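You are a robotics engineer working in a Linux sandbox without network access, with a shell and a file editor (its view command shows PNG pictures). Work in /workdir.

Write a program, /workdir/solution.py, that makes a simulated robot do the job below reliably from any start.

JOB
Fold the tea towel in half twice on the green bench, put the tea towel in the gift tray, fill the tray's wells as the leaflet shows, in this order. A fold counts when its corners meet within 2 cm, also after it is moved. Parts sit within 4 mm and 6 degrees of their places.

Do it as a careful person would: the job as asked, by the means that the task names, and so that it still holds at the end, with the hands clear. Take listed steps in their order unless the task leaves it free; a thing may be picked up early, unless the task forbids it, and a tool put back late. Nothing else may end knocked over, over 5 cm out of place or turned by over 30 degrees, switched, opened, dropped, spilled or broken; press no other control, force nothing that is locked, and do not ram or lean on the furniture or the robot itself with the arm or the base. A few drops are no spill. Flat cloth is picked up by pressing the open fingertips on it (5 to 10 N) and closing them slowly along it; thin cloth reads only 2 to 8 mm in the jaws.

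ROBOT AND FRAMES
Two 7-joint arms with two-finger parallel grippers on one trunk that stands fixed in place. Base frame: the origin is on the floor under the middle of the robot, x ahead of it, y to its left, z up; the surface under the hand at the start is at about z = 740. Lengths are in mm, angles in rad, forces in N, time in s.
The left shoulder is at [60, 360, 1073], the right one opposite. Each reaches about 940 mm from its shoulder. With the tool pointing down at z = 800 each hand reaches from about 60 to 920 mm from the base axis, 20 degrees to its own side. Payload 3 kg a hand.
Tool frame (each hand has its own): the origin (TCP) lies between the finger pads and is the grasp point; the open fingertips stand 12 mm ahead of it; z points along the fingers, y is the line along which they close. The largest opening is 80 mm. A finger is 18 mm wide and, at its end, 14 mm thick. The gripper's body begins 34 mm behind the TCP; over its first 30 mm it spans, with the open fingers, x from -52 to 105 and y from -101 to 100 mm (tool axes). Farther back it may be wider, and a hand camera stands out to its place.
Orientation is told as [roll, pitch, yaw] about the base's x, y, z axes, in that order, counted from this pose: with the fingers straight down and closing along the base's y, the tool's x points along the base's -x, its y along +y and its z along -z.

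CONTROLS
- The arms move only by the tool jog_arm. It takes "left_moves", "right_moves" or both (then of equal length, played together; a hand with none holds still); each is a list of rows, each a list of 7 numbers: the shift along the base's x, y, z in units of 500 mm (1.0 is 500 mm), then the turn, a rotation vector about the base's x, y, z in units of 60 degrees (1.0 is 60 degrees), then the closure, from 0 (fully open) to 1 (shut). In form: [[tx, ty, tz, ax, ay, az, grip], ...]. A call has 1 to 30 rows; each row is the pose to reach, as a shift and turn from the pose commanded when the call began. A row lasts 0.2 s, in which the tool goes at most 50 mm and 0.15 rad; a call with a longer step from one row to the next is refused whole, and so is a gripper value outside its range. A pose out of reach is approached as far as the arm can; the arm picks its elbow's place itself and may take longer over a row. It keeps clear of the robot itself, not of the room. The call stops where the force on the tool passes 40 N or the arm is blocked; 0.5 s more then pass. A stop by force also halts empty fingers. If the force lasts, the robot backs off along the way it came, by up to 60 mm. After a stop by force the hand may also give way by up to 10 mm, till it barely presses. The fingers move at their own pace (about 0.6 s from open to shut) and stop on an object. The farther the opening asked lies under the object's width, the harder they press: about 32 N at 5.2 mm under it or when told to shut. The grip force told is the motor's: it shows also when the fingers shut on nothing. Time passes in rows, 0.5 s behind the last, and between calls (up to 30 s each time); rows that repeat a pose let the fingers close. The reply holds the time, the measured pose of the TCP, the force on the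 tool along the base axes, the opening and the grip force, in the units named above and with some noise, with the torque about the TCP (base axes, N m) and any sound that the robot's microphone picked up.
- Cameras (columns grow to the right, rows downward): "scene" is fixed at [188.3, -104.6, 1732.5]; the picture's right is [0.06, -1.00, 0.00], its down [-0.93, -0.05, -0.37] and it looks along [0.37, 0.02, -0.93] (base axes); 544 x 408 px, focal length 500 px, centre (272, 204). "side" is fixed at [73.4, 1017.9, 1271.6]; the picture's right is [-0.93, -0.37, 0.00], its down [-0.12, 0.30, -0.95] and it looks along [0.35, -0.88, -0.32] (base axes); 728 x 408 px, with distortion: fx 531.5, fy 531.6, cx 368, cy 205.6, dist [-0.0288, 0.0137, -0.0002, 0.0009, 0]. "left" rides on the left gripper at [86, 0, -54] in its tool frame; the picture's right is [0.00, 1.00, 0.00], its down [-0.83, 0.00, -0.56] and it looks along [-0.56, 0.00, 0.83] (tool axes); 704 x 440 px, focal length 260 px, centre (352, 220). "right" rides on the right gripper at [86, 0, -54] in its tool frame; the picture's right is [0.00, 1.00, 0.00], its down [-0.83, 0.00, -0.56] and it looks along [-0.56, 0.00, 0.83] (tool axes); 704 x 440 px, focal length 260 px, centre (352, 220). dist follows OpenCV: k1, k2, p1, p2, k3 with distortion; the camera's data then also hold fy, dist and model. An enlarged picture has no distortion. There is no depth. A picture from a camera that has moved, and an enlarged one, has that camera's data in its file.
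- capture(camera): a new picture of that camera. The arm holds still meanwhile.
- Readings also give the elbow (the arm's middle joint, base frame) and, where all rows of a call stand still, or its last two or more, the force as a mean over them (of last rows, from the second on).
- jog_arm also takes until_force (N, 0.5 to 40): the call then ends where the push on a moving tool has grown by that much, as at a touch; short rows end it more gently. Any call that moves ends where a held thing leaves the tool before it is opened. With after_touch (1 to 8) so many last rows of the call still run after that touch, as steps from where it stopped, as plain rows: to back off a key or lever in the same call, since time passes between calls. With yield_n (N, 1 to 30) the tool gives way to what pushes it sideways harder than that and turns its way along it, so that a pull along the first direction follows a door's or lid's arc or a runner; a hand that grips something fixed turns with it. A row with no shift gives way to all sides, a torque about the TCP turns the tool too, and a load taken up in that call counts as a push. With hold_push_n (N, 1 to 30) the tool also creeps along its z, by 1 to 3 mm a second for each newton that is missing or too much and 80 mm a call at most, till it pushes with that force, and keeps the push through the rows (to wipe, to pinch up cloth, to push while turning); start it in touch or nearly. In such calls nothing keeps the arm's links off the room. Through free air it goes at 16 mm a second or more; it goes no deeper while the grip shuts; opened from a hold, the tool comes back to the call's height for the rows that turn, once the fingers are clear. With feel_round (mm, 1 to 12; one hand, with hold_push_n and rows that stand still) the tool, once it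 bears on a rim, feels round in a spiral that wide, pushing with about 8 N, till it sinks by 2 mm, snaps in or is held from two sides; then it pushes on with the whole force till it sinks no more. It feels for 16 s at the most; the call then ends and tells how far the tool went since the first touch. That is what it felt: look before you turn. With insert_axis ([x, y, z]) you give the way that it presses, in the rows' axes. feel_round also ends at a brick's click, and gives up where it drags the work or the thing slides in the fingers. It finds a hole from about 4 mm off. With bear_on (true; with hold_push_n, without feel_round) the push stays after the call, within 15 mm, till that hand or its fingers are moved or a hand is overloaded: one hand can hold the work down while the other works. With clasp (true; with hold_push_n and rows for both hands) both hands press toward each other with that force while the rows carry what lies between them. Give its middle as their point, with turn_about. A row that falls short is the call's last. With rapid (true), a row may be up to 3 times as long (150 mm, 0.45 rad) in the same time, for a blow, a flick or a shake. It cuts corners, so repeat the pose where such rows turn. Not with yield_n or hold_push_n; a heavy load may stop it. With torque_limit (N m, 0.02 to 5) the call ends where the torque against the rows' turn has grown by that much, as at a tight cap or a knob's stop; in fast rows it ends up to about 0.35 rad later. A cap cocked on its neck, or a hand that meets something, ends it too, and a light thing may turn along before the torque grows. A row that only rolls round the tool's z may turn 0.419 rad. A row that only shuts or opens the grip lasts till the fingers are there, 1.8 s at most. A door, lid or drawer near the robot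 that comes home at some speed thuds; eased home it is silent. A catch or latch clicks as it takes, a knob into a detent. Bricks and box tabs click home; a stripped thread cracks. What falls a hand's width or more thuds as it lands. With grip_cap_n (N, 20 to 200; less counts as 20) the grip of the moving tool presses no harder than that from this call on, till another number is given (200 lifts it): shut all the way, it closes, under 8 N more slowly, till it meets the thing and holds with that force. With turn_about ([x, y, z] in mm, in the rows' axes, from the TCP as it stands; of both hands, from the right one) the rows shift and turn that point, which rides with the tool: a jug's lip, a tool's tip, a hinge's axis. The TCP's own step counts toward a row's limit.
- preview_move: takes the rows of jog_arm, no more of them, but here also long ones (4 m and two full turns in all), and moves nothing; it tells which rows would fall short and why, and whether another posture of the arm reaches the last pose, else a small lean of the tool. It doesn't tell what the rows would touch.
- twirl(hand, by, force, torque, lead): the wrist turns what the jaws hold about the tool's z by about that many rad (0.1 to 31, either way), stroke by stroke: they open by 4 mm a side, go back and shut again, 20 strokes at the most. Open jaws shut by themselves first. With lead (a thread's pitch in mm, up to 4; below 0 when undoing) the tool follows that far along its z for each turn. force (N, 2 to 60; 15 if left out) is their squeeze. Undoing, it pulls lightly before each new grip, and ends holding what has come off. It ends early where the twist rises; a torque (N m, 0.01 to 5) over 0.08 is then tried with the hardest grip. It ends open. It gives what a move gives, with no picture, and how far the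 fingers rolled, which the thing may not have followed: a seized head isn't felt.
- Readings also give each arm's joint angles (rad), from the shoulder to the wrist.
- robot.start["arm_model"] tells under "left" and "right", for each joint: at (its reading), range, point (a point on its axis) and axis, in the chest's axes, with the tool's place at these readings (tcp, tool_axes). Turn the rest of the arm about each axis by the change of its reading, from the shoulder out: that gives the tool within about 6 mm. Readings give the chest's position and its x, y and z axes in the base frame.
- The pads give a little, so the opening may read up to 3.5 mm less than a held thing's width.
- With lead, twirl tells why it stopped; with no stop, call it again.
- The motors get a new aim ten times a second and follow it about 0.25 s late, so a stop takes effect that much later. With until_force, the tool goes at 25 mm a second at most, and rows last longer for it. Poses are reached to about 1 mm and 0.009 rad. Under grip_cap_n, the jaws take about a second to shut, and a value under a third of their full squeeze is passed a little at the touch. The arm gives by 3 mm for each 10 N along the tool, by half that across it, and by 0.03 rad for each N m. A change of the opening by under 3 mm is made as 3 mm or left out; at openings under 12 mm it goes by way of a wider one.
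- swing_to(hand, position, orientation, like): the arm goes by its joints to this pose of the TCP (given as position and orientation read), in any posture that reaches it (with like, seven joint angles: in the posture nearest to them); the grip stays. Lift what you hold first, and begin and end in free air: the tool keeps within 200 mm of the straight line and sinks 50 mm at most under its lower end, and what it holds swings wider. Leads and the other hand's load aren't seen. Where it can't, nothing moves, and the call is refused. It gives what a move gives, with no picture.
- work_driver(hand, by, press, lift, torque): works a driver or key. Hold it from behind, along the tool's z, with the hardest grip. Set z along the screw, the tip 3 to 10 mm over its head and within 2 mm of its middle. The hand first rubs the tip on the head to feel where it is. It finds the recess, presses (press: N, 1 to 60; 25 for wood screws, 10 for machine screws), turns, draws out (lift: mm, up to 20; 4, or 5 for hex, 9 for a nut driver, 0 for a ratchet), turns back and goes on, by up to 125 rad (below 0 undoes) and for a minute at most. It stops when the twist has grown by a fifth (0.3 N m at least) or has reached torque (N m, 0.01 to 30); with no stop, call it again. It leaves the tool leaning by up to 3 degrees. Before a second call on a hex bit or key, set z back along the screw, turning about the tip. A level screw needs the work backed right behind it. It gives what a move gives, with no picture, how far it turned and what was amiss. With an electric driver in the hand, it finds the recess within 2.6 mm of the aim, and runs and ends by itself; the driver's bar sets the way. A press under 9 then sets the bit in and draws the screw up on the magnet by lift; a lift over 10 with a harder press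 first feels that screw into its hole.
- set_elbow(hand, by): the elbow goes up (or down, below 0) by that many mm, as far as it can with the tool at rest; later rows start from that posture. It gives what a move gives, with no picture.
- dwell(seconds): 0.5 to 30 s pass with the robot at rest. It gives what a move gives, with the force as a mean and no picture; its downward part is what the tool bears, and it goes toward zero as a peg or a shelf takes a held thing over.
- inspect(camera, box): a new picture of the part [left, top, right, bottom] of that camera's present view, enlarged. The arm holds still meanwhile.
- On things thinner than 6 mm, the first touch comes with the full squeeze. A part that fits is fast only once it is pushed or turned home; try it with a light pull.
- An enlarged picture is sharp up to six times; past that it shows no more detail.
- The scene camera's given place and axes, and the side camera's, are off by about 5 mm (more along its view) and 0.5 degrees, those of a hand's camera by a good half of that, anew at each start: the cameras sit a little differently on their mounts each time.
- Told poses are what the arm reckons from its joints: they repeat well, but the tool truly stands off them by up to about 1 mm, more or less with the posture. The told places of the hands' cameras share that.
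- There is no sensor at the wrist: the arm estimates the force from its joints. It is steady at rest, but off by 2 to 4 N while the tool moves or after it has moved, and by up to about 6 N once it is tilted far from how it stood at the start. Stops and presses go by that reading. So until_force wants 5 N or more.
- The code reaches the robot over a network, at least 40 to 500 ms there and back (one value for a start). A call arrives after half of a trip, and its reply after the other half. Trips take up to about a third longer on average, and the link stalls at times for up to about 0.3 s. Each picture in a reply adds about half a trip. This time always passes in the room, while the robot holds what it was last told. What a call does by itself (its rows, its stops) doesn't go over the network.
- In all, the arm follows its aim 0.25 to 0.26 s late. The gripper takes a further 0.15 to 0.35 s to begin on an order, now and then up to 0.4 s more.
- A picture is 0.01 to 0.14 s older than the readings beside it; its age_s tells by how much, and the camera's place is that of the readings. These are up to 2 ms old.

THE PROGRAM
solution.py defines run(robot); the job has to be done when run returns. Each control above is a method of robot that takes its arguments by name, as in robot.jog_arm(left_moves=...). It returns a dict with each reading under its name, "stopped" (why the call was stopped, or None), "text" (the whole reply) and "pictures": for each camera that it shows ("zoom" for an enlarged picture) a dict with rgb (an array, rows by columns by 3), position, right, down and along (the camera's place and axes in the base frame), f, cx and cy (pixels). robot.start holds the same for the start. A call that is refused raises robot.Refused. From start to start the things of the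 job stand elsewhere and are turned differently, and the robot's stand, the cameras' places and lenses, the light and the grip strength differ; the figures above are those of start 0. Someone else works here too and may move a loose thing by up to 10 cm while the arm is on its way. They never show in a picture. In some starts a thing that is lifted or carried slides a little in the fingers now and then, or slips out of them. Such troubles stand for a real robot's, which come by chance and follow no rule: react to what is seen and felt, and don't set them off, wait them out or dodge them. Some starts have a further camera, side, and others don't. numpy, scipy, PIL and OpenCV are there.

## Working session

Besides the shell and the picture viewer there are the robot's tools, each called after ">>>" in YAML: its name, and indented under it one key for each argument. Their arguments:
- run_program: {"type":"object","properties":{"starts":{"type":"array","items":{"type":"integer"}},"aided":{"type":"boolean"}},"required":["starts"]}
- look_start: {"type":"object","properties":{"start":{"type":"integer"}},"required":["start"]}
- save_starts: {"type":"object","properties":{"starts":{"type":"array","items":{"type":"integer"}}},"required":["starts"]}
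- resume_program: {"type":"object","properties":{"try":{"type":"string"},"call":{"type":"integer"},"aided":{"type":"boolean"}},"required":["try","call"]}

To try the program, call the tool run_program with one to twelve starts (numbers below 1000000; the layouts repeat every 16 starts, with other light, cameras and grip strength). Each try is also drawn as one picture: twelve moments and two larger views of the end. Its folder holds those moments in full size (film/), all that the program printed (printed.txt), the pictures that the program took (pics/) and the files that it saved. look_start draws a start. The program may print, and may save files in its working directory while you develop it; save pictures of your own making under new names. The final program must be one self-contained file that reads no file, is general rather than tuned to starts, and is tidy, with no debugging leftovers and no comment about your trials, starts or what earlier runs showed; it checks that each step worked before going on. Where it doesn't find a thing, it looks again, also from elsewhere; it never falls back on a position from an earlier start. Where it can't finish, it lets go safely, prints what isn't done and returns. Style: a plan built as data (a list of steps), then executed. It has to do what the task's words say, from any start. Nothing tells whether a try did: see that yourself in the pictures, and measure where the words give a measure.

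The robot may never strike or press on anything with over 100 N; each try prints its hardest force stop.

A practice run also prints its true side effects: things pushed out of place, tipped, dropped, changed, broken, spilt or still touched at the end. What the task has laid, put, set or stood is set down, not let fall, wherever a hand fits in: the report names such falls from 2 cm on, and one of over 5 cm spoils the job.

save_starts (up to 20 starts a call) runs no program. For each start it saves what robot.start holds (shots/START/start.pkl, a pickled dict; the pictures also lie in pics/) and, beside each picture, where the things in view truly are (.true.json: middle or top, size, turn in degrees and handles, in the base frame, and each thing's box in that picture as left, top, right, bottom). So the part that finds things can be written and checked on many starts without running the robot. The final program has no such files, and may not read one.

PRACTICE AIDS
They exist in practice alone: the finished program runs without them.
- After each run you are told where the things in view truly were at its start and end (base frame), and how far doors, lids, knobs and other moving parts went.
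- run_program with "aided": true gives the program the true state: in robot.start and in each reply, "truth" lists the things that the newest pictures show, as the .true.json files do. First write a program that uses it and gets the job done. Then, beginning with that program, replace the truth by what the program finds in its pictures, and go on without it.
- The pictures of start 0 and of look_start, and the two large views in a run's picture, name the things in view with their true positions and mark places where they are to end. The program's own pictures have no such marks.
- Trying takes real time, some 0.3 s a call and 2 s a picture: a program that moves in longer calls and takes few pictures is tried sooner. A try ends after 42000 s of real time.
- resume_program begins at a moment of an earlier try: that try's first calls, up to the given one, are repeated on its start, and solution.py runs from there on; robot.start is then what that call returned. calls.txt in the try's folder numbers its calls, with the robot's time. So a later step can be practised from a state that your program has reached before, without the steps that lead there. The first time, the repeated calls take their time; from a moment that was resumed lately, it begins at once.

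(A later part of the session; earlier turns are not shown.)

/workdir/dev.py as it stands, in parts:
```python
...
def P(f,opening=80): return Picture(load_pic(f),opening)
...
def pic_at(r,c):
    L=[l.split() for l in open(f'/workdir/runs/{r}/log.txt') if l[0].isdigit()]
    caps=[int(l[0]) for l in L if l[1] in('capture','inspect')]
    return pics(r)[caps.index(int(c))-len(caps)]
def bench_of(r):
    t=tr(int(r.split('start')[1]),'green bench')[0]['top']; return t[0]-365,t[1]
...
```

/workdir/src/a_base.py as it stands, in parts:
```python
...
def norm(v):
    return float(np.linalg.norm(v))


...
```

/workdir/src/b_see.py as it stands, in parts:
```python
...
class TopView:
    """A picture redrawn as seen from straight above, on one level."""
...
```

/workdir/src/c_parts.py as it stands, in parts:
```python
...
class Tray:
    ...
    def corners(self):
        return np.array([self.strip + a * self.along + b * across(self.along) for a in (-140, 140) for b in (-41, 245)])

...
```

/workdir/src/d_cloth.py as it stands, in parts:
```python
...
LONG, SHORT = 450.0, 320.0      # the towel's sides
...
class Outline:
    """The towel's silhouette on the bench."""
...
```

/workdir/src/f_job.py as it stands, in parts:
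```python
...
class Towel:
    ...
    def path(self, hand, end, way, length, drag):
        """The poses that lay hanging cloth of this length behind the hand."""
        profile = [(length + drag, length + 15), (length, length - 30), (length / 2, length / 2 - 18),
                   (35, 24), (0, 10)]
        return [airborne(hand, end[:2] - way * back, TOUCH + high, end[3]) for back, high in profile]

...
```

```bash
cd /workdir; cat src/h_pack.py src/i_plan.py
```

```text
def grid(xs, ys, zs):
    return np.array(np.meshgrid(xs, ys, zs)).reshape(3, -1).T


class Errand(namedtuple('Errand', 'part pick way place')):
    """A part with the poses for taking, carrying and setting it down."""

    def is_low(self):
        """Whether the part, should it slip, meets the bench before it leaves the fingers."""
        return self.way[:, 2].max() < self.pick[2] + 18


class Packer:
    """Moves the parts with the right hand, low over the bench and clear of their neighbours."""

    HAND = 'right'
    BITE = 10.0         # how far under a part's top the TCP holds it
    PLAY = 22.0         # how much wider than the top the jaws come down
    # Points on the gripper's body, its plug, its camera and the wrist, in tool axes.
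    BODY = np.vstack([grid([-19, 19], np.linspace(-101, 101, 13), [-34, -70, -105]),
                      grid([-35, -53], [-17, 17], [-45, -82]), grid([55, 75, 95, 110], [-15, 15], [-48, -80]),
                      [[*55 * heading(angle), -108] for angle in np.arange(12) * math.pi / 6]])

    def __init__(self, cell):
        self.cell, self.arms = cell, cell.arms
        self.errand, self.stood = None, {kind: [] for kind in LEAFLET}

    # -- looking

    def survey(self):
        """Looks down from one place after another until the tray and all parts are found."""
        cell = self.cell
        low, high = vec(cell.near + 4, cell.right_edge + 8), vec(cell.near + 700, cell.left_edge - 8)
        self.arms.opening[self.HAND] = 80.0
        cell.travel(left=cell.rest_pose('left'))
        pictures, relief = [], None
        for ahead, aside in [(130, 170), (130, 390), (340, 610), (340, 390), (340, 170), (130, 610),
                             (130, 800), (300, 800), (240, 500), (240, 280), (240, 60), (420, 280)]:
            xy = vec(cell.near + ahead, cell.right_edge + aside)
            view = airborne(self.HAND, xy, 1100, min(math.pi, easy_yaw(self.HAND, xy) + 2.35))
            view[4] = max(view[4], 0.4)
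            if within_reach(self.HAND, view):
                cell.travel(right=view)
                pictures.append(cell.picture(self.HAND))
            if len(pictures) >= 5:
                tray = Tray(pictures, low, high)
                relief = Relief(pictures, low, high, tray, find_parts(pictures, low, high, tray, self.stood))
                if len(relief.parts) == len(LEAFLET):
                    break
        self.arms.untwist(self.HAND, most=0.25)
        return relief

    def calibrate(self, tray):
        """Looks at the wells from four sides to learn how the camera sits on its mount."""
        cell = self.cell
        sightings = [[] for _ in tray.wells]
        for turn, height in (2.2, 380), (0.9, 260), (-0.9, 380), (-2.2, 260):
            yaw = easy_yaw(self.HAND, tray.strip) + turn
            cell.travel(right=cell.viewpoint(self.HAND, tray.strip, height, yaw, 0.4))
            picture = cell.picture(self.HAND)
            for mark, well, radius in zip(sightings, tray.wells, WELL_RADII):
                seen = find_circle(picture, well, WELL_RIM, radius, within=15)
                if seen is not None:
                    mark.append((picture, picture.pixels([*seen, WELL_RIM])))
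        if sum(map(len, sightings)) < 11:
            raise Trouble('the wells do not show from all sides')
        cell.mount[self.HAND] = find_mount([mark for mark in sightings if mark], WELL_RIM)

    def pinpoint(self, near, z, radius, yaw, floor, colour=None):
        """The middle of a circle, seen from close above it."""
        self.cell.travel(right=airborne(self.HAND, near, max(z + 90, floor), yaw))
        self.arms.untwist(self.HAND, most=0.35)
        middle = find_circle(self.cell.picture(self.HAND), near, z, radius, colour)
        if middle is None:
            raise Trouble('something is no longer where it was seen')
        return middle

    # -- room for the hand

    def holding(self, kind, xy, foot, yaw, tilt):
        """The pose that holds a part standing on this level; it leans about the jaws' own line."""
        return pose(xy, foot + kind.height - self.BITE, yaw, tilt * heading(yaw))

    def lowest(self, relief, heights, kind, xy, yaw, tilt, play):
        """How low the TCP can go, at these places and yaws, before the hand meets something."""
        inner = kind.radius + play / 2
        fingers = np.vstack([grid([-9, 9], [inner, inner + 14], [12]), grid([-9, 9], [inner + 26], [-20])])
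        points = np.vstack([self.BODY, fingers, fingers * [1, -1, 1]]) @ tool_axes(pose((0, 0), 0, 0, (tilt, 0))).T
        turned = np.exp(1j * yaw)[..., None] * (points[:, 0] + 1j * points[:, 1])
        below = relief.view.at(heights, xy[..., None, :] + np.stack([turned.real, turned.imag], axis=-1))
        return (below - points[:, 2]).max(axis=-1)

    def best_hold(self, relief, heights, kind, xy, foot, tilt, wish):
        """The pose with the most room around it, turned as little as may be from a wished yaw."""
        options, yaws = [], easy_yaw(self.HAND, xy) + np.linspace(-2.4, 2.4, 49)
        for yaw, lowest in zip(yaws, self.lowest(relief, heights, kind, xy, yaws, tilt, self.PLAY)):
            p = self.holding(kind, xy, foot, yaw, tilt)
            if within_reach(self.HAND, p) and within_reach(self.HAND, shifted(p, dz=50)):
                options.append((min(p[2] - lowest, 16) - 0.6 * abs(yaw - wish), p))
        return max(options, key=lambda option: option[0], default=(-math.inf, None))

    def plan(self, relief, part, xy, foot):
        """The errand that brings a part to a place on this level, or None where there is no room."""
        heights, options = relief.without(part), []
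        for tilt in 0, 0.2, -0.2, 0.3, 0.4, -0.4, 0.5, 0.6, -0.6, -0.75:
            room, place = self.best_hold(relief, heights, part.kind, xy, foot, tilt, 0.0)
            if place is not None:
                room_there, pick = self.best_hold(relief, heights, part.kind, part.xy, part.foot, tilt, place[3])
                options.append((min(room, room_there), min(room, room_there) - 3 * abs(tilt), pick, place))
        room, _, pick, place = max(options, key=lambda option: option[1], default=(0, 0, None, None))
        return Errand(part, pick, self.low_way(relief, part, pick, place), place) if room > 3 else None

    def plan_aside(self, relief, part):
        """An errand to the free strip to the right of the tray, a low one if there is any."""
        cell, errands = self.cell, []
        room = ndimage.distance_transform_edt(relief.without(part) < BENCH + 5) * relief.view.step
        spots = grid(cell.near + np.arange(60, 480, 30), cell.right_edge + vec(75, 150), [0])[:, :2]
        spots = [xy for xy in spots if 330 < norm(xy - SHOULDER[self.HAND]) < 750 and relief.view.at(room, xy) > 50]
        for xy in spots[:5]:
            errands += filter(None, [self.plan(relief, part, xy, BENCH)])
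            if errands and errands[-1].is_low():
                break
        return min(errands, key=lambda errand: errand.way[:, 2].max(), default=None)

    def low_way(self, relief, part, pick, place):
        """From above one pose to above the other: round things where there is room, else just over them."""
        view, heights, kind, tilt = relief.view, relief.without(part), part.kind, pick[4:] @ heading(pick[3])
        ground = view.highest(relief.without(part, 200), kind.girth + 8)

        def yaw_and_foot(xy):
            gone, left = (np.linalg.norm(xy - p[:2], axis=-1) for p in (pick, place))
            yaw = np.interp(gone / (gone + left + 0.01), [0.15, 0.6], [pick[3], place[3]])
            return yaw, np.maximum(np.maximum(view.at(ground, xy) + 13 * (view.at(ground, xy) > BENCH), BENCH + 7),
                                   self.lowest(relief, heights, kind, xy, yaw, tilt, 0) + 6 + self.BITE - kind.height)

        lifts = cv2.resize(yaw_and_foot(view.xy[::2, ::2])[1], heights.shape[::-1]) - BENCH
        out = np.linalg.norm(view.xy - SHOULDER[self.HAND] - 170 * pick[4:], axis=-1)
        barred = np.pad(((out < 280) | (out > REACH + 25))[10:-10, 10:-10], 10, constant_values=True)
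        track = view.easiest_track(view.highest(lifts, 6) + 0.1 * view.highest(lifts, 18) - 5 + 150 * barred,
                                   pick[:2], place[:2])
        way = np.array([self.holding(kind, xy, foot, yaw, tilt) for xy, yaw, foot in zip(track, *yaw_and_foot(track))])
        way[:, 2] = ndimage.maximum_filter1d(way[:, 2], 3)
        rises = np.diff(way[:, 2], prepend=pick[2], append=place[2])
        kept = (np.arange(len(way)) % 5 == 0) | (np.abs(rises[:-1]) > 3) | (np.abs(rises[1:]) > 3)
        return np.repeat(way, kept * (1 + (rises[:-1] > 15)), axis=0)

    # -- the hand on the parts

    def check_hold(self, kind):
        if abs(self.arms.width(self.HAND) - 2 * kind.radius) > 6:
            raise Trouble(f'the {kind.name} is not between the fingers')

    def bring(self, relief, errand):
        """Takes a part and brings it to just above its place."""
        arms, kind, (part, pick, _, place) = self.arms, errand.part.kind, errand
        floor = max(p.foot + p.kind.height for p in relief.parts if norm(p.xy - part.xy) < 170) + 25
        arms.opening[self.HAND] = 2 * kind.radius + self.PLAY
        pick[:2] = self.pinpoint(part.xy, part.foot + kind.height, kind.radius, pick[3], floor, kind.colour)
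        self.errand = errand._replace(way=self.low_way(relief, part, pick, place))
        arms.go(right=[at_height(pick, arms.aim[self.HAND][2]), shifted(pick, dz=self.BITE + 22)])
        if arms.move(step=5, options={'until_force': 10}, right=pick):
            raise Trouble(f'the hand met something at the {kind.name}')
        arms.set_jaws(0, self.HAND)
        self.check_hold(kind)
        arms.go(right=self.errand.way, rest=1)
        self.check_hold(kind)

    def lower(self, place):
        """Goes down until the part bears on something; tells how far above its place that is."""
        for force in 6, 10:
            self.arms.move(step=4, options={'until_force': force}, right=shifted(place, dz=-5))
            short = self.arms.measured(self.HAND)[2] - place[2]
            if short < 3:
                break
        return short

    def release(self):
        arms = self.arms
        arms.set_jaws(2 * self.errand.part.kind.radius + self.PLAY, self.HAND)
        arms.move(step=30, right=shifted(arms.aim[self.HAND], dz=70))
        self.stood[self.errand.part.kind].append(arms.aim[self.HAND][:2])
        self.errand = None

    def put_back(self):
        """Stands a part that is still in the hand where it was taken, and lets go."""
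        arms = self.arms
        if self.errand:
            part, pick, way, _ = self.errand
            if arms.holds(self.HAND) and arms.width(self.HAND) > 2 * part.kind.radius - 6:
                here = arms.aim[self.HAND]
                back = way[int(np.argmin([norm(p[:2] - here[:2]) for p in way]))::-1] + vec(0, 0, 12, 0, 0, 0)
                arms.move(right=[at_height(here, max(here[2], back[0][2])), *back])
                self.lower(pick)
            self.release()

    def set_aside(self, relief, parts, urgent):
        """Stands one of these parts aside: one with a low way, and of such an urgent one."""
        errands = []
        for part in sorted(parts, key=lambda part: (not urgent(part), part.xy[1])):
            errands += filter(None, [self.plan_aside(relief, part)])
            if errands and errands[-1].is_low():
                break
        if not errands:
            raise Trouble('the hand has no room to stand a part aside')
        errand = errands[-1] if errands[-1].is_low() else errands[0]
        self.bring(relief, errand)
        self.lower(errand.place)
        self.release()

    def seat(self, relief, errand, well):
        """Brings a part to its well and sets it in, a little to one side where it meets the rim."""
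        arms, place = self.arms, errand.place
        place[:2] = self.pinpoint(relief.tray.wells[well], WELL_RIM, WELL_RADII[well], place[3], 940)
        self.bring(relief, errand)
        for shift in (0, 0), (1.8, 0), (-1.8, 0), (0, 1.8), (0, -1.8):
            arms.move(right=[at_height(p, place[2] + 36) for p in (arms.aim[self.HAND], shifted(place, *shift))])
            if self.lower(shifted(place, *shift)) < 12:
                return self.release()
        raise Trouble(f'the {errand.part.kind.name} does not go into its well')


class Job:
    """The steps of the plan; each one looks before it acts and checks what it has done."""

    def __init__(self, robot):
        self.cell = Cell(robot)
        self.packer = Packer(self.cell)
        self.towel = self.spreader = self.folder = self.outline = self.relief = None

    def look_round(self):
        self.cell.survey()
        self.packer.calibrate(self.take_stock().tray)

    def take_stock(self):
        self.relief = self.packer.survey()
        return self.relief

    def is_in_the_way(self, part):
        depth, y = part.xy[0] - self.cell.near, part.xy[1]
        return (y > self.towel.right_y - 150 or y > self.towel.tray_side - 60 and depth < 440
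                or part.kind is FLASK and depth < 430 and y > self.relief.tray.compartment[1] - 200
                or part.kind is TIN and not self.is_aside(part))

    def is_aside(self, part):
        return part.xy[1] < self.relief.tray.corners()[:, 1].min() - 70

    def clear_bench(self):
        for _ in range(2 * len(LEAFLET)):
            relief = self.take_stock()
            self.towel = Towel(self.cell, relief.tray)
            if not any(map(self.is_in_the_way, relief.parts)):
                break
            self.packer.set_aside(relief, itertools.filterfalse(self.is_aside, relief.parts), self.is_in_the_way)
        self.spreader, self.folder = Spreader(self.towel), Folder(self.towel)

    def spread(self):
        self.outline = self.spreader.spread()

    def fold_once(self):
        self.outline = self.folder.fold_once(self.outline)
        self.check_size('the first fold', SHORT, LONG / 2)

    def fold_again(self):
        self.outline = self.folder.fold_again(self.outline)
        self.check_size('the second fold', LONG / 2, SHORT / 2)

    def check_size(self, fold, length, width):
        seen = self.outline.box()[2:]
        if not (-10 < seen[0] - length < 35 and -25 < seen[1] - width < 30):
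            raise Trouble(f'after {fold} the towel measures {seen[0]:.0f} by {seen[1]:.0f} mm')

    def put_in_tray(self):
        self.outline = self.folder.put_in_tray(self.towel.packet(self.outline.middle, BENCH), self.relief.tray)
        self.check_size('the move to the tray', LONG / 2, SHORT / 2)
        if not self.relief.tray.encloses(self.outline.points):
            raise Trouble("the towel lies over the tray's wall")
        self.relief = None

    def fill_well(self, well):
        relief, kind = self.relief or self.take_stock(), LEAFLET[well]
        for _ in range(3):
            if relief.is_filled(well):
                return
            parts = [part for part in relief.loose_parts() if part.kind is kind]
            if not parts:
                raise Trouble(f'no {kind.name} stands on the bench')
            errands = [self.packer.plan(relief, part, relief.tray.wells[well], TRAY_FLOOR) for part in parts]
            if any(errands):
                self.packer.seat(relief, min(filter(None, errands), key=lambda errand: sum(errand.way[:, 2] - errand.pick[2])), well)
            else:
                crowd = [part for part in relief.loose_parts() if norm(part.xy - parts[0].xy) < 160]
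                self.packer.set_aside(relief, crowd, lambda part: part.kind is not kind)
            relief = self.take_stock()
        if not relief.is_filled(well):
            raise Trouble(f'the {kind.name} does not stand in its well')

    def let_go(self):
        """Puts down whatever is held and takes the hands clear."""
        self.relief = None
        self.packer.put_back()
        if self.towel:
            self.towel.put_down()
        self.cell.rest(*HANDS)


# What a step is for, what it does, how many steps to go back where it fails, and how often.
Step = namedtuple('Step', 'goal action back tries')

PLAN = [
    Step('find the bench and the tray', Job.look_round, 0, 3),
    Step('stand the parts clear of the folding place', Job.clear_bench, 0, 6),
    Step('spread the towel', Job.spread, 0, 2),
    Step('fold the towel in half', Job.fold_once, 1, 12),
    Step('fold the towel in half again', Job.fold_again, 2, 8),
    Step('find the tray again', Job.take_stock, 0, 3),
    Step('put the towel in the tray', Job.put_in_tray, 4, 5),
    *(Step(f'stand the {kind.name} in well {well + 1}', functools.partial(Job.fill_well, well=well), 0, 6)
      for well, kind in enumerate(LEAFLET)),
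    Step('take the hands clear', Job.let_go, 0, 1),
]


def run(robot):
    job, failures, at = Job(robot), Counter(), 0
    while at < len(PLAN):
        step = PLAN[at]
        try:
            step.action(job)
            at += 1
        except (Trouble, robot.Refused) as trouble:
            print(f'Could not {step.goal}: {trouble}.')
            with contextlib.suppress(robot.Refused):
                job.let_go()
            failures[at] += 1
            if failures[at] == step.tries:
                print('Not done:', '; '.join(step.goal for step in PLAN[at:]))
                return
            at -= step.back
    print('The job is done.')
```

```bash
cd /workdir; cp -r src old/src_162; cat dev.py; echo ------; cat pc.py; echo ------; cat ch.py; echo -----; cat exp/w1.py; echo ----; cat pv.sh mk.sh fo.sh; nproc
```

```text
import glob,re,os,sys,json
from common import load_pic, sheet, truth
import numpy as np, cv2
for f in sorted(glob.glob('/workdir/src/[a-y]_*.py')): exec(compile(open(f).read(),f,'exec'))
def pics(run,name=''):
    return [f for f in sorted(glob.glob(f'/workdir/runs/{run}/pics/*.png')) if name in os.path.basename(f)]
def P(f,opening=80): return Picture(load_pic(f),opening)
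def rgb_top(p,v,z=742):
    at=(p.pixels(np.dstack([v.xy,np.full(v.xy.shape[:2],z)]))-0.5).clip(-9999,9999).astype(np.float32)
    return cv2.remap(np.ascontiguousarray(p.rgb),at,None,cv2.INTER_LINEAR)
def outline(im,m,c=(255,0,0)):
    im=np.ascontiguousarray(im); cs,_=cv2.findContours(m.astype(np.uint8),cv2.RETR_LIST,cv2.CHAIN_APPROX_NONE); cv2.drawContours(im,cs,-1,c,1); return im
def mark(im,v,xy,c=(255,255,0),r=3):
    i=(np.asarray(xy)[:2]-v.low)/v.step; cv2.circle(im,(int(round(i[1])),int(round(i[0]))),int(r),c,1)
def up(im,text=''):
    im=np.ascontiguousarray(im[::-1,::-1]); cv2.putText(im,text,(3,14),0,0.45,(255,255,0)); return im
def tr(s,name): return [t for t in truth(s%16) if t['name']==name]
def pic_at(r,c):
    L=[l.split() for l in open(f'/workdir/runs/{r}/log.txt') if l[0].isdigit()]
    caps=[int(l[0]) for l in L if l[1] in('capture','inspect')]
    return pics(r)[caps.index(int(c))-len(caps)]
def bench_of(r):
    t=tr(int(r.split('start')[1]),'green bench')[0]['top']; return t[0]-365,t[1]
def dpics(s,run='028'):
    return [f for f in sorted(glob.glob(f'/workdir/data/{run}_start{s}/pics/*.png')) if not os.path.basename(f).startswith('000')]
DS=[1,2,3,5,7,8,10,11,12,14]
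def caps(r,pat,a=0,b=1e9): return [int(l.split()[0]) for l in open(f'/workdir/runs/{r}/log.txt') if l[0].isdigit() and 'capture' in l and pat in l and a<=int(l.split()[0])<=b]
def surveys(r):
    c=caps(r,'take_stock>survey'); return np.split(c,np.nonzero(np.diff(c)>4)[0]+1)
------
from pk import *
def wave(o,spot,r,ax):
    off=o.view.xy-spot; w=np.exp(-2*(off**2).sum(-1)/r**2)*(o.depth>3); c=w>0.02
    b=o.view.blue[c]-np.average(o.view.blue[c],weights=w[c]); sd=np.sqrt(np.average(b**2,weights=w[c]))
    a=angle_of(ax)+np.linspace(-.1,.1,9); z=(w[c]*b)@np.exp(2j*math.pi/CHECK*off[c]@[np.cos(a),np.sin(a)])/w[c].sum()/sd
    z=z[np.argmax(abs(z))]; return abs(z),np.angle(z)*CHECK/2/math.pi
for run in sys.argv[1:]:
  for n,p,fl,c in packets(run):
    if gap(c)>100: continue
    o=out(p,fl); m,ax,L,W=o.box(); ax=ax*np.sign(ax[0]); ac=across(ax); ln=lambda p,d:round(norm(np.subtract(*o.edges(p,d,20))))
    side=o.edges(m-85*ax,ac,20)[1]; hem=o.edges(m+55*ac,ax,20)[0]; cor=side+ax*((hem-side)@ax); s=cor+50*ax-50*ac
    (a1,p1),(a2,p2)=wave(o,s,60,ac),wave(o,s,60,ax); (a3,_),(a4,_)=wave(o,m-40*ax,140,ac),wave(o,m-40*ax,140,ax)
    q=c[np.argsort(c[:,2])]; f=lambda v:','.join(f'{x:.0f}' for x in v)
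    print(f"{n:9} G{gap(c):2.0f} {L:.0f}x{W:.0f} w{ln(m-85*ax,ac)},{ln(m+85*ax,ac)} l{ln(m+55*ac,ax)},{ln(m-55*ac,ax)} a{a1:.2f},{a2:.2f} A{a3:.2f},{a4:.2f} ph{p1:.0f},{p2:.0f} | y{f((q[:,:2]-cor)@ac)} x{f((q[:,:2]-cor)@ax)} z{q[-1,2]-q[0,2]:.0f}")
------
from dev import *
def firsts(pat):
  for d in sorted(glob.glob(pat)):
    if not os.path.exists(d+'/log.txt'): continue
    r=d[5:]; L=open(d+'/log.txt').read().split('\n'); cor=None; flat=None
    for i,l in enumerate(L[:-1]):
        if L[i+1].startswith('      ['): cor=np.array([m.split() for m in re.findall(r'\[([^\]]*)\]',L[i+1])],float)
        if 'FLAT' in l: flat=cor; n=int(l.split()[1][1:])
        if re.search(r's first \d+x\d+ +GAPS',l) and flat is not None: yield r,n,flat,int(l.split()[1][1:]),cor; flat=None
if __name__=='__main__':
  o=[]
  for r,n,f,m,c in firsts('runs/1[3-6][0-9]_start*'):
    a,b=f[1]-f[0],f[3]-f[0]; ch=int(np.sign(a[0]*b[1]-a[1]*b[0])); i=np.argsort(c[:,1]); R,Lf=[sorted(k,key=lambda j:f[j,1]) for k in (i[:2],i[2:])]
    off=[(c[k[np.argmax(c[k,2])]]-c[k[np.argmin(c[k,2])]]).astype(int).tolist() for k in (R,Lf)]
    upper='left' if c[R[1],2]>c[R[0],2] else 'right'
    o.append(f"{ch:2} c0 {'NF'[int(f[0,0]>f[:,0].mean())]}{'RL'[int(f[0,1]>f[:,1].mean())]} {upper} {off} {r[:3]}:{r[9:]}#{n}")
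  print('\n'.join(sorted(o)))
-----
real_run=run
def run(robot):
    robot,S,true=spied(robot,PAR.get('cap',1300))
    hook(Towel,'rake',after=lambda r,t,h,*a:print(' rake',[t.arms.width(h) for h in HANDS],round(t.cell.near)))
    def zoomed(o,t,xy,floor):
        u,v=t.cell.picture('right').pixels([*o.corner(unit(vec(-1,1)))+(25,-25),floor+4])
        with contextlib.suppress(robot.Refused): robot.inspect(camera='right',box=[int(u-88),max(0,int(v-55)),int(u+88),min(439,int(v+55))])
    hook(Towel,'packet',after=zoomed)
    def layers(tag):
        q=robot.cor[S['order']]; d=(q-q[0])[:,:2]; f=lambda v:','.join(f'{x:.0f}' for x in v); print(f" >{tag} y{f(d[1:,1])} x{f(d[1:,0])} z{f(q[:,2]-740)} {gap(robot)[:6]}")
    def first(*a): q=robot.cor; i=np.argsort(q[:,1]); R,L=sorted(i[:2],key=lambda k:-q[k,2]),sorted(i[2:],key=lambda k:q[k,2]); S['order']=L+R
    hook(Folder,'fold_again',before=first,after=lambda *a:layers('fold'))
    hook(Folder,'stroke_down',before=lambda *a:layers('laid'))
    hook(Folder,'plough',after=lambda r,f,*a:layers(f"plough {f.arms.width('left')} {f.arms.width('right')}"))
    hook(Folder,'put_in_tray',after=lambda *a:layers('tray'))
    hook(Arms,'can_follow',after=lambda r,*a:r or print(' cannot'))
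    def vary(*a):
        if PAR.get('vary'): g=np.random.default_rng(robot.n); v={k:x[g.integers(len(x))] for k,x in PAR['vary'].items()}; [setattr(Folder,k,x) for k,x in v.items()]; print(' rake',list(map(int,np.hstack(list(v.values())))))
    hook(Folder,'fold_once',before=vary)
    def again(r,j):
        if robot.t<PAR.get('again',0): raise Trouble('again')
    act=PLAN[6].action
    PLAN[6]=PLAN[6]._replace(action=lambda j:again(act(j),j))
    try: real_run(robot)
    except Enough: print('enough')
    except Exception: print('CRASH',traceback.format_exc()[-600:])
----
#!/bin/bash
cd /workdir; ./mk.sh $1 >/dev/null; echo "$2" >> solution.py
#!/bin/bash
cd /workdir; cat src/[a-y]_*.py exp/dbg.py exp/common.py exp/zig.py exp/$1.py > solution.py; python -m pyflakes solution.py 2>/dev/null || python -m py_compile solution.py; date
#!/bin/bash
# fo.sh run [starts] : the folding lines
cd /workdir; r=$1; shift; ds=$(ls -d runs/${r}_start*); [ $# -gt 0 ] && ds=$(for s in "$@"; do echo runs/${r}_start$s; done)
for d in $ds; do echo "= ${d##*start}"; grep '^##' $d/log.txt | grep -E 'GAP| rake|Could not|cannot|CRASH' | sed -E 's/^## (#[0-9]+) [0-9]+s +first/\n\1/; s/^## #[0-9]+ [0-9]+s +//; s/^(second|tray) ([0-9]+x[0-9]+) .*/\2/; s/Could not [^:]*: (after .* measures.*)/!size/; s/Could not [^:]*:/!/; s/GAPS? /G/g; s/(rake [^]]*\]).*/\1/; s/, /,/g' | tr '\n' ' ' | sed 's/ #/\n#/g; s/  */ /g' | grep -v '^ *$'; done
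2
```

```bash
cd /workdir; cat pk.py | head -30; python pc.py 156 159 162 | sort -t G -k2 -n
```

```text
"""packets of some runs: (name, picture, floor, true corners)"""
from dev import *
def packets(run):
    for d in sorted(glob.glob(f'/workdir/runs/{run}_start*')):
        r=d.split('/')[-1]; L=open(d+'/log.txt').read().split('\n'); cor=None; prev=''
        for i,l in enumerate(L[:-1]):
            if L[i+1].startswith('      ['): cor=np.array([m.split() for m in re.findall(r'\[([^\]]*)\]',L[i+1])],float)
            if 'packet>outline' in l:
                tray='put_in_tray>packet' in l and 'plough' in prev; prev=''
                if 'fold_again' in l or tray: yield f"{r.split('start')[1]}#{l.split()[0]}"+'t'*tray,P(pic_at(r,l.split()[0])),744 if tray else 740,cor
            if 'plough' in l and l[0].isdigit(): prev='plough'
def gap(c): return np.linalg.norm(c[:,None]-c[None],axis=-1).max()
def out(p,floor):
    m=p.on_level(p.centre+(0,45),floor); return Outline(TopView(p,m-230,m+230,floor+4,1.0))
if __name__=='__main__':
    ims=[]
    for n,p,fl,c in packets(sys.argv[1]):
        if gap(c)>100 or len(sys.argv)>2 and not re.search(sys.argv[2],n): continue
        o=out(p,fl); m=o.box()[0]; v=TopView(p,m-(135,100),m+(135.5,100.5),step=1.0); im=np.clip(rgb_top(p,v,fl+4)*1.25,0,255).astype(np.uint8)
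        for q in c: mark(im,v,q,(255,0,0),2)
        ims.append(up(im,f'{n} G{gap(c):.0f}')[:270,:200])
    ims+=[ims[0]*0]*(-len(ims)%7)
    cv2.imwrite('v/a.png',np.vstack([np.hstack(ims[i:i+7]) for i in range(0,len(ims),7)])[...,::-1])
109#452t  G 7 233x158 w149,156 l230,221 a0.35,0.36 A0.32,0.35 ph11,17 | y-7,-6,-8,-6 x4,2,2,0 z6
109#287t  G 9 241x165 w146,163 l233,234 a0.36,0.37 A0.33,0.36 ph-5,-10 | y-12,-12,-7,-9 x6,5,4,3 z8
109#417   G 9 239x171 w167,166 l227,234 a0.38,0.39 A0.37,0.38 ph7,11 | y-2,0,3,-2 x2,4,2,1 z9
109#252   G10 242x169 w167,166 l227,237 a0.37,0.37 A0.33,0.36 ph-11,-15 | y-8,-10,-1,-9 x2,3,-1,2 z8
114#418   G10 234x169 w165,167 l225,229 a0.38,0.40 A0.38,0.39 ph6,15 | y-13,-14,-5,-10 x-1,-0,-0,3 z7
121#300t  G13 235x167 w143,166 l217,220 a0.26,0.35 A0.16,0.33 ph1,17 | y-20,-17,-13,-14 x-18,-18,-8,-11 z10
111#382t  G15 239x157 w156,155 l233,224 a0.37,0.38 A0.34,0.38 ph9,15 | y-15,-6,-17,-6 x-1,6,-2,4 z10
117#442   G15 230x166 w164,164 l225,228 a0.39,0.38 A0.37,0.37 ph-7,-13 | y2,4,-2,-6 x7,7,1,4 z13
117#484t  G16 228x168 w149,163 l226,221 a0.34,0.35 A0.30,0.34 ph-9,-11 | y-2,-3,-8,-13 x0,-2,2,5 z12
121#259   G16 238x167 w165,163 l226,233 a0.37,0.38 A0.37,0.37 ph-10,-15 | y-6,-3,-9,-15 x2,3,3,1 z11
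126#295t  G16 236x169 w163,155 l234,226 a0.33,0.32 A0.33,0.34 ph-13,-5 | y-16,-13,-19,-8 x3,3,17,12 z10
117#278t  G17 226x163 w152,157 l224,223 a0.28,0.35 A0.26,0.34 ph-11,-14 | y-7,-8,-22,-9 x1,3,-0,-0 z12
126#254   G17 233x171 w169,167 l224,230 a0.37,0.36 A0.35,0.36 ph-12,-9 | y-10,-9,-5,-16 x1,3,6,14 z11
102#495t  G18 234x168 w162,160 l229,226 a0.37,0.39 A0.35,0.38 ph8,16 | y-23,-18,-11,-10 x2,4,6,9 z11
110#480   G18 235x166 w165,161 l225,232 a0.38,0.38 A0.37,0.38 ph-5,-13 | y-17,-3,-14,-7 x-0,7,-1,5 z14
115#363t  G18 239x178 w172,165 l236,230 a0.32,0.34 A0.32,0.34 ph-10,-19 | y-16,-19,-31,-19 x4,2,8,12 z16
123#253   G18 232x171 w169,169 l226,229 a0.34,0.37 A0.34,0.37 ph-16,-15 | y-7,-10,-22,-8 x5,7,1,2 z9
125#396   G18 236x169 w162,167 l225,232 a0.35,0.39 A0.33,0.37 ph-1,-13 | y-6,-3,-10,-20 x0,8,0,9 z7
102#460   G19 242x173 w170,168 l228,238 a0.38,0.40 A0.35,0.38 ph3,18 | y-19,-17,-12,-10 x4,6,14,7 z17
115#321   G19 237x178 w176,170 l230,233 a0.33,0.37 A0.31,0.37 ph-14,19 | y-18,-21,-30,-13 x4,2,10,11 z14
123#294t  G19 230x171 w159,166 l229,220 a0.28,0.36 A0.29,0.34 ph-19,-13 | y-12,-13,-27,-10 x-1,0,2,4 z12
110#521t  G20 241x171 w161,167 l236,225 a0.37,0.35 A0.36,0.36 ph-6,-4 | y-14,-5,-12,-7 x2,15,1,16 z11
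117#228   G20 228x168 w165,165 l219,225 a0.31,0.33 A0.31,0.34 ph-16,-18 | y1,-3,1,-17 x1,4,-2,0 z9
122#250   G20 241x176 w173,171 l234,237 a0.31,0.29 A0.31,0.31 ph-7,-5 | y-18,-19,-12,-29 x3,3,7,16 z10
102#269   G21 243x175 w172,171 l228,235 a0.37,0.41 A0.34,0.38 ph3,16 | y-24,-22,-6,-12 x5,2,4,9 z11
107#550   G21 243x176 w175,171 l227,237 a0.39,0.39 A0.36,0.37 ph5,16 | y-7,-28,-27,-13 x7,4,5,11 z14
124#325   G21 233x163 w162,160 l222,231 a0.39,0.40 A0.37,0.39 ph-6,13 | y1,1,-2,-10 x2,1,4,4 z18
107#590t  G22 239x179 w159,175 l232,231 a0.37,0.38 A0.35,0.37 ph9,17 | y-12,-32,-31,-14 x7,7,4,8 z13
102#304t  G23 240x168 w158,165 l229,227 a0.31,0.38 A0.23,0.35 ph9,19 | y-29,-28,-10,-10 x2,-2,5,8 z11
126#476   G23 235x173 w172,167 l230,233 a0.33,0.38 A0.34,0.37 ph-10,-15 | y-11,-17,-29,-14 x11,7,3,7 z17
118#315   G25 240x177 w177,167 l233,237 a0.27,0.35 A0.30,0.36 ph16,-16 | y-29,-19,-28,-8 x-9,3,4,2 z7
122#451   G25 238x174 w172,164 l222,232 a0.30,0.38 A0.28,0.37 ph-13,-15 | y-10,-32,-20,-18 x3,7,5,10 z18
120#361t  G26 245x177 w164,150 l242,221 a0.31,0.28 A0.30,0.30 ph-9,2 | y-16,-19,-30,-18 x7,5,23,17 z14
126#518t  G26 236x175 w165,139 l230,218 a0.32,0.34 A0.29,0.32 ph-7,-12 | y-5,-9,-29,-19 x8,5,5,6 z20
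122#293t  G27 246x179 w173,163 l244,228 a0.25,0.23 A0.27,0.28 ph-14,9 | y-19,-19,-33,-12 x4,4,24,14 z10
122#493t  G28 245x175 w168,166 l237,225 a0.29,0.34 A0.30,0.33 ph-11,-8 | y-9,-33,-19,-14 x3,9,6,12 z18
118#363t  G30 251x178 w160,174 l244,233 a0.27,0.30 A0.32,0.33 ph17,-9 | y-25,-10,-26,-5 x-7,3,11,15 z6
120#313   G31 242x179 w179,164 l229,236 a0.31,0.39 A0.30,0.37 ph18,-11 | y-14,-18,-15,-41 x7,6,16,10 z15
125#432t  G32 230x170 w161,158 l225,224 a0.32,0.36 A0.32,0.36 ph-10,-13 | y-9,-29,-23,-40 x2,1,3,3 z8
104#507t  G34 248x179 w172,174 l239,233 a0.33,0.34 A0.31,0.35 ph-19,-7 | y-27,-28,-9,-26 x5,7,32,34 z11
119#264   G36 242x186 w181,175 l225,236 a0.24,0.38 A0.24,0.35 ph13,-14 | y-31,-36,-37,-2 x-2,-2,0,8 z11
119#306t  G40 245x175 w169,167 l231,225 a0.22,0.38 A0.22,0.37 ph9,-18 | y-34,-36,-3,-41 x-1,-2,9,-5 z11
106#488t  G49 246x179 w165,166 l244,222 a0.31,0.30 A0.22,0.30 ph4,-3 | y-16,-22,-56,-7 x5,4,18,24 z11
106#447   G51 236x179 w178,162 l233,233 a0.31,0.34 A0.09,0.31 ph3,-8 | y-15,-18,-55,-4 x1,3,15,21 z10
124#585   G67 236x171 w168,160 l225,233 a0.37,0.26 A0.34,0.28 ph-1,-12 | y-5,-1,-9,-65 x1,1,14,16 z10
104#466   G74 243x177 w176,168 l225,238 a0.16,0.27 A0.24,0.32 ph-14,-16 | y-21,-22,-6,-76 x5,4,14,28 z26
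```

```bash
cd /workdir; cat exp/dbg.py; sed -n 1,60p exp/common.py
```

```text
import traceback
class Spy:
    """development only: logs every call"""
    def __init__(s,robot):
        s.r=robot; s.Refused=robot.Refused; s.t=0; s.start=robot.start; s.n=0; s.log=open('log.txt','w'); s.cor=None; s.T={}; s.note(robot.start,'start')
    def note(s,l,name):
        f=lambda v:'['+' '.join(f'{x:.0f}' for x in v)+']'
        st=[x.name for x in traceback.extract_stack()[4:-2] if x.name not in('jog','move','go','call','run','picture','<lambda>','g','real_run')]
        t=f"{s.n} {name} {'>'.join(st[-3:])}"
        s.t=l.get('time',s.t)
        if 'time' in l: t+=f" t={l['time']:.0f} {l['stopped'] or ''}"+''.join(f" | {h[0]} {f(l[h+'_position'])} F{f(l[h+'_ft_force'])} w{l[h+'_width']} J{','.join(f'{x:.1f}' for x in np.array(l[h+'_joint angles'])[[0,1,2,4,6]])}" for h in ('left','right'))
        if 'out of reach' in l.get('text',''): t+=' REACH '+' '.join(x for x in l['text'].split('\n') if 'out of reach' in x)[:200]
        tt={}
        for th in l.get('truth',[]) or []:
            tt.setdefault(th['name'],[]).append(th)
            if th['name']=='tea towel':
                c=np.array(th['own_corners'])
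                if s.cor is None or np.abs(c-s.cor).max()>1: t+='\n      '+' '.join(f(x) for x in c)+f" open {th['lies_open']} top {th['top_z']}"
                s.cor=c; s.open=th['lies_open']
        s.T.update(tt)
        s.log.write(t+'\n'); s.log.flush()
    def __getattr__(s,name):
        def call(**k):
            s.n+=1; l=getattr(s.r,name)(**k); s.note(l,name); return l
        return call
    def say(s,tag):
        c=s.cor
        t=f"#{s.n} {tag} open {s.open} z{c[:,2].astype(int)-740} sides {[round(norm(c[i]-c[(i+1)%4])) for i in range(4)]} diag {round(norm(c[0]-c[2]))} {round(norm(c[1]-c[3]))}"
        print(t); s.log.write(t+'\n'); s.log.flush()
def spy_views(robot,t):
    views=[]; pic=t.cell.picture; last={}
    def picture(h): last['p']=pic(h); return last['p']
    t.cell.picture=picture
    def keep(o,tag):
        p=last['p']; m=o.box()[0]; v=TopView(p,m-(200,265),m+(200,265),step=2.0)
        at=(p.pixels(np.dstack([v.xy,np.full(v.xy.shape[:2],742)]))-0.5).clip(-9999,9999).astype(np.float32)
        im=np.clip(cv2.remap(np.ascontiguousarray(p.rgb),at,None,cv2.INTER_LINEAR)*1.2,0,255).astype(np.uint8)[:200,:265].copy()
        if robot.cor is not None:
            for c in robot.cor: i=(c[:2]-v.low)/2; cv2.circle(im,(int(i[1]),int(i[0])),3,(255,0,0),-1)
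        im=np.ascontiguousarray(im[::-1,::-1]); cv2.putText(im,f'#{robot.n} {tag}',(3,12),0,0.42,(255,255,0)); views.append(im)
        cv2.imwrite('views.png',np.hstack(views)[...,::-1])
    return keep
class Enough(BaseException): pass
def flat(robot):
    c=robot.cor; i=np.argsort(c[:,0]); n=c[i[:2]][np.argsort(c[i[:2],1])]; f=c[i[2:]][np.argsort(c[i[2:],1])]; d=lambda a,b:norm((a-b)[:2])
    return f"N{450-d(*n):.0f} F{450-d(*f):.0f} R{320-d(n[0],f[0]):.0f} L{320-d(n[1],f[1]):.0f} z{(np.r_[n[:,2],f[:,2]]-741).astype(int).tolist()}".replace(', ',',')
def gap(robot):
    c=robot.cor; d=np.sort(np.linalg.norm(c[:,None]-c[None],axis=-1)[np.triu_indices(4,1)])
    if d[-1]>200: o=c[np.argsort(c[:,1])]; return f"GAPS {d[0]:.0f} {d[1]:.0f} "+' '.join(str((q[np.argmax(q[:,2])]-q[np.argmin(q[:,2])]).round().astype(int).tolist()) for q in (o[:2],o[2:])).replace(', ',',')
    o=c[np.argsort(c[:,2])]; return f"GAP {d[-1]:.0f} "+str((o-vec(*c.mean(0)[:2],740)).round().astype(int).tolist()).replace(', ',',')
def hook(obj,name,before=None,after=None):
    f=getattr(obj,name)
    def g(*a,**k):
        if before: before(*a,**k)
        r=f(*a,**k)
        if after: after(r,*a,**k)
        return r
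    setattr(obj,name,g)
def spied(robot,cap=1e9):
    """development only: logs the steps against the truth"""
    robot=Spy(robot); global print
    print=lambda *a:(robot.log.write(f'## #{robot.n} {robot.t:.0f}s '+' '.join(str(x) for x in a).replace('\n','').replace('array','')+'\n'),robot.log.flush())
    np.set_printoptions(precision=1,suppress=True); S={'last':'start'}
    def keep(t,o,tag):
        S['keep'](o,tag)
    def init(r,t,*a): S['keep']=spy_views(robot,t)
    hook(Towel,'__init__',after=init)
    true=lambda f:f(robot) if robot.cor is not None else ''
    def found(o,t):
        _,_,L,W=o.box(); print(f"{S['last']} {L:.0f}x{W:.0f} a{o.area/1440:.0f} k{max(o.fill(c,30) for c in o.corners()):.1f}".replace(', ',','),true(flat),'FLAT'*bool(o.lies_flat())); keep(t,o,S['last'])
        if robot.t>cap: raise Enough
    hook(Towel,'find',after=found)
    for n in 'open_out','turn_over','lay_afresh','shake_out','smooth','open_dog_ears': hook(Spreader,n,before=lambda *a,n=n:S.update(last=n))
    hook(Spreader,'trail',after=lambda r,s,*a:print(f" diag h{s.arms.aim['left'][1]-r[1][0][1]:.0f}")); hook(Towel,'stretch_and_lay',after=lambda r,*a:print(f' diag {r:.0f}'))
    def sized(j,fold,*a):
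        S['last']=fold.split()[-1 if 'tray' in fold else 1]; o=j.outline; m,ax,L,W=o.box(); ax=ax*np.sign(ax[0]); ln=lambda p,d:round(norm(np.subtract(*o.edges(p,d,20))))
        try: more='' if 'first' in fold else f"w{ln(m-85*ax,across(ax))},{ln(m+85*ax,across(ax))} l{ln(m+55*across(ax),ax)},{ln(m-55*across(ax),ax)}"
        except Trouble: more='?'
        print(S['last'],f'{L:.0f}x{W:.0f}',more,true(gap),np.round(m-j.relief.tray.compartment) if 'tray' in fold else ''); keep(j.towel,j.outline,S['last'])
    hook(Job,'check_size',before=sized)
    hook(Towel,'over_the_edge',before=lambda t,*a:print(' pleats',[t.arms.width(h) for h in HANDS]))
    hook(Towel,'stretch_and_lay',before=lambda t,*a:print(' pleats',[t.arms.width(h) for h in HANDS]))
    hook(Towel,'take_hold',after=lambda r,t,h,*a,**k:print(' gath',[round(t.gathered[x]) for x in h]))
    hook(Packer,'lower',after=lambda r,k,*a:print(f' lower {k.errand.part.kind.name} {r:.1f} up{k.errand.way[:,2].max()-k.errand.pick[2]:.0f}'))
    hook(Packer,'survey',after=lambda r,k:len(r.parts)==4 or print('survey only',[p.kind.name for p in r.parts]))
    return robot,S,true
def resumed(robot,near,by,cap=1e9):
    robot,S,true=spied(robot,cap); j=Job(robot); c=j.cell; c.near,c.left_edge,c.right_edge=near,by+640,by-640; c.arms.opening.update(left=80,right=80)
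    T=Tray.__new__(Tray); T.strip=vec(near+170,by-382); T.along=vec(1,0); T.compartment=T.strip+(0,139); T.wells=[T.strip+(1.5-i)*WELL_PITCH*T.along for i in range(4)]
```

```bash
cd /workdir; cat > lf.py <<'E'
from dev import *
def finds(run):
  for d in sorted(glob.glob(f'runs/{run}_start*')):
    if not os.path.exists(d+'/log.txt'): continue
    r=d[5:]
    for l in open(d+'/log.txt'):
        m=re.match(r'## #(\d+) \d+s (\w+) (\d+)x(\d+) a(\d+) k([\d.]+) N(-?\d+) F(-?\d+) R(-?\d+) L(-?\d+) z(\S+)',l)
        if m and int(m[5])>=98: yield r,m
def ol(r,n):
    x,y=bench_of(r); return Outline(TopView(P(pic_at(r,n)),(x-20,y-640),(x+428,y+660),742,1.5))
if __name__=='__main__':
  for run in sys.argv[1:]:
    for r,m in finds(run):
        o=ol(r,m[1]); c=o.corners(); s=np.abs(np.linalg.norm(c-np.roll(c,-1,axis=0),axis=1)-(LONG,SHORT,LONG,SHORT)-5).max(); dg=np.linalg.norm(c[:2]-c[2:],axis=1)-math.hypot(LONG,SHORT); b=max(map(o.bluntness,c))
        if s<15 and dg.mean()>-9 and (b>-0.03 or dg.mean()<-6.5): print(f"b{b:.2f} {r[9:]}#{m[1]} {m[2][:3]} a{m[5]} s{s:.0f} d{dg[0]:.0f},{dg[1]:.0f} | {m[7]} {m[8]} {m[9]} {m[10]} {m[11]}")
E
time python lf.py 156 159 162 | sort
```

```text
b-0.02 102#429 lay a103 s8 d4,-6 | -0 -2 -3 -4 [0,0,5,0]
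b-0.06 117#411 smo a102 s12 d-3,-13 | -7 -5 -5 -3 [3,0,0,3]
b-0.10 124#294 smo a102 s14 d-6,-11 | -1 -5 -4 -4 [10,0,0,4]
b-0.16 103#264 lay a103 s11 d-3,-11 | -2 -3 -4 -5 [1,5,1,2]
b0.01 107#501 lay a105 s6 d6,2 | -1 -6 -5 -5 [1,9,0,0]
b0.01 115#251 smo a103 s8 d-6,8 | -2 -5 -5 -3 [0,9,5,1]
b0.02 107#202 lay a103 s8 d8,-8 | -4 1 -5 -5 [0,0,0,3]
b0.03 107#220 smo a103 s8 d13,-7 | -4 -5 -6 -6 [0,0,0,4]
b0.06 116#486 lay a105 s9 d-2,3 | 0 -8 -3 -5 [11,0,0,0]
b0.07 104#219 smo a104 s5 d9,-5 | -6 -5 -7 -6 [0,0,0,0]
b0.07 116#272 lay a105 s8 d-4,3 | 3 -7 -3 -7 [12,1,0,0]
b0.07 116#344 smo a105 s5 d10,2 | -4 -8 -4 -5 [5,9,0,4]
b0.09 110#432 lay a103 s8 d2,-8 | -2 3 3 -2 [0,8,10,4]
b0.09 115#233 lay a104 s8 d-6,7 | -4 -2 -4 -2 [0,9,5,1]
b0.09 116#377 lay a105 s8 d-2,1 | -0 -6 -3 -6 [10,0,0,0]
b0.09 116#435 lay a105 s5 d6,-0 | -1 -7 -5 -4 [4,9,0,3]
b0.11 116#291 smo a103 s7 d-6,4 | -2 -4 -1 -4 [11,0,0,0]
b0.12 116#396 smo a103 s7 d3,-5 | -4 -5 -3 -5 [9,0,0,0]
b0.12 120#243 smo a105 s4 d12,-1 | -6 -4 -5 -5 [5,0,0,4]
b0.13 114#358 smo a101 s12 d-14,2 | -1 -1 -4 -0 [8,0,3,0]
b0.13 116#325 lay a104 s6 d5,-3 | 1 -7 -3 -3 [4,9,0,3]
b0.13 116#454 smo a103 s6 d10,-7 | 1 -6 -3 -4 [6,9,0,4]
b0.15 116#237 smo a103 s11 d5,-9 | -4 1 -3 1 [5,9,0,1]
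b0.15 116#505 smo a104 s6 d-3,4 | -3 -6 -3 -5 [10,0,0,0]
b0.15 120#225 lay a104 s6 d6,-5 | -2 -1 -5 -3 [3,0,0,3]
b0.17 111#279 smo a103 s11 d-5,2 | -4 1 -5 -5 [5,1,4,0]
b0.17 114#340 lay a103 s13 d-14,-0 | 2 2 -1 -3 [11,0,4,0]
b0.18 116#226 lay a104 s12 d3,-11 | 5 -3 -2 4 [5,11,0,0]
b0.21 107#375 smo a104 s11 d-7,7 | -2 1 3 -6 [15,5,0,0]
b0.21 107#470 smo a104 s11 d-2,5 | -4 -3 -0 -6 [14,4,0,0]
b0.25 107#459 lay a104 s13 d-6,2 | 4 -4 2 -4 [15,6,0,0]
b0.30 123#541 lay a104 s13 d-8,5 | 5 -1 3 -5 [21,0,9,8]
b0.39 104#416 lay a104 s10 d-8,5 | 7 -5 6 -7 [13,2,8,0]
b0.47 107#364 lay a104 s14 d-13,4 | 12 -1 11 -4 [13,6,0,0]
b0.65 107#406 lay a104 s12 d6,-11 | 1 11 10 -1 [2,9,0,0]
b0.73 107#417 smo a103 s14 d5,-13 | -3 15 8 -0 [1,8,0,0]
real	0m9.487s
user	0m9.144s
sys	0m0.710s
```

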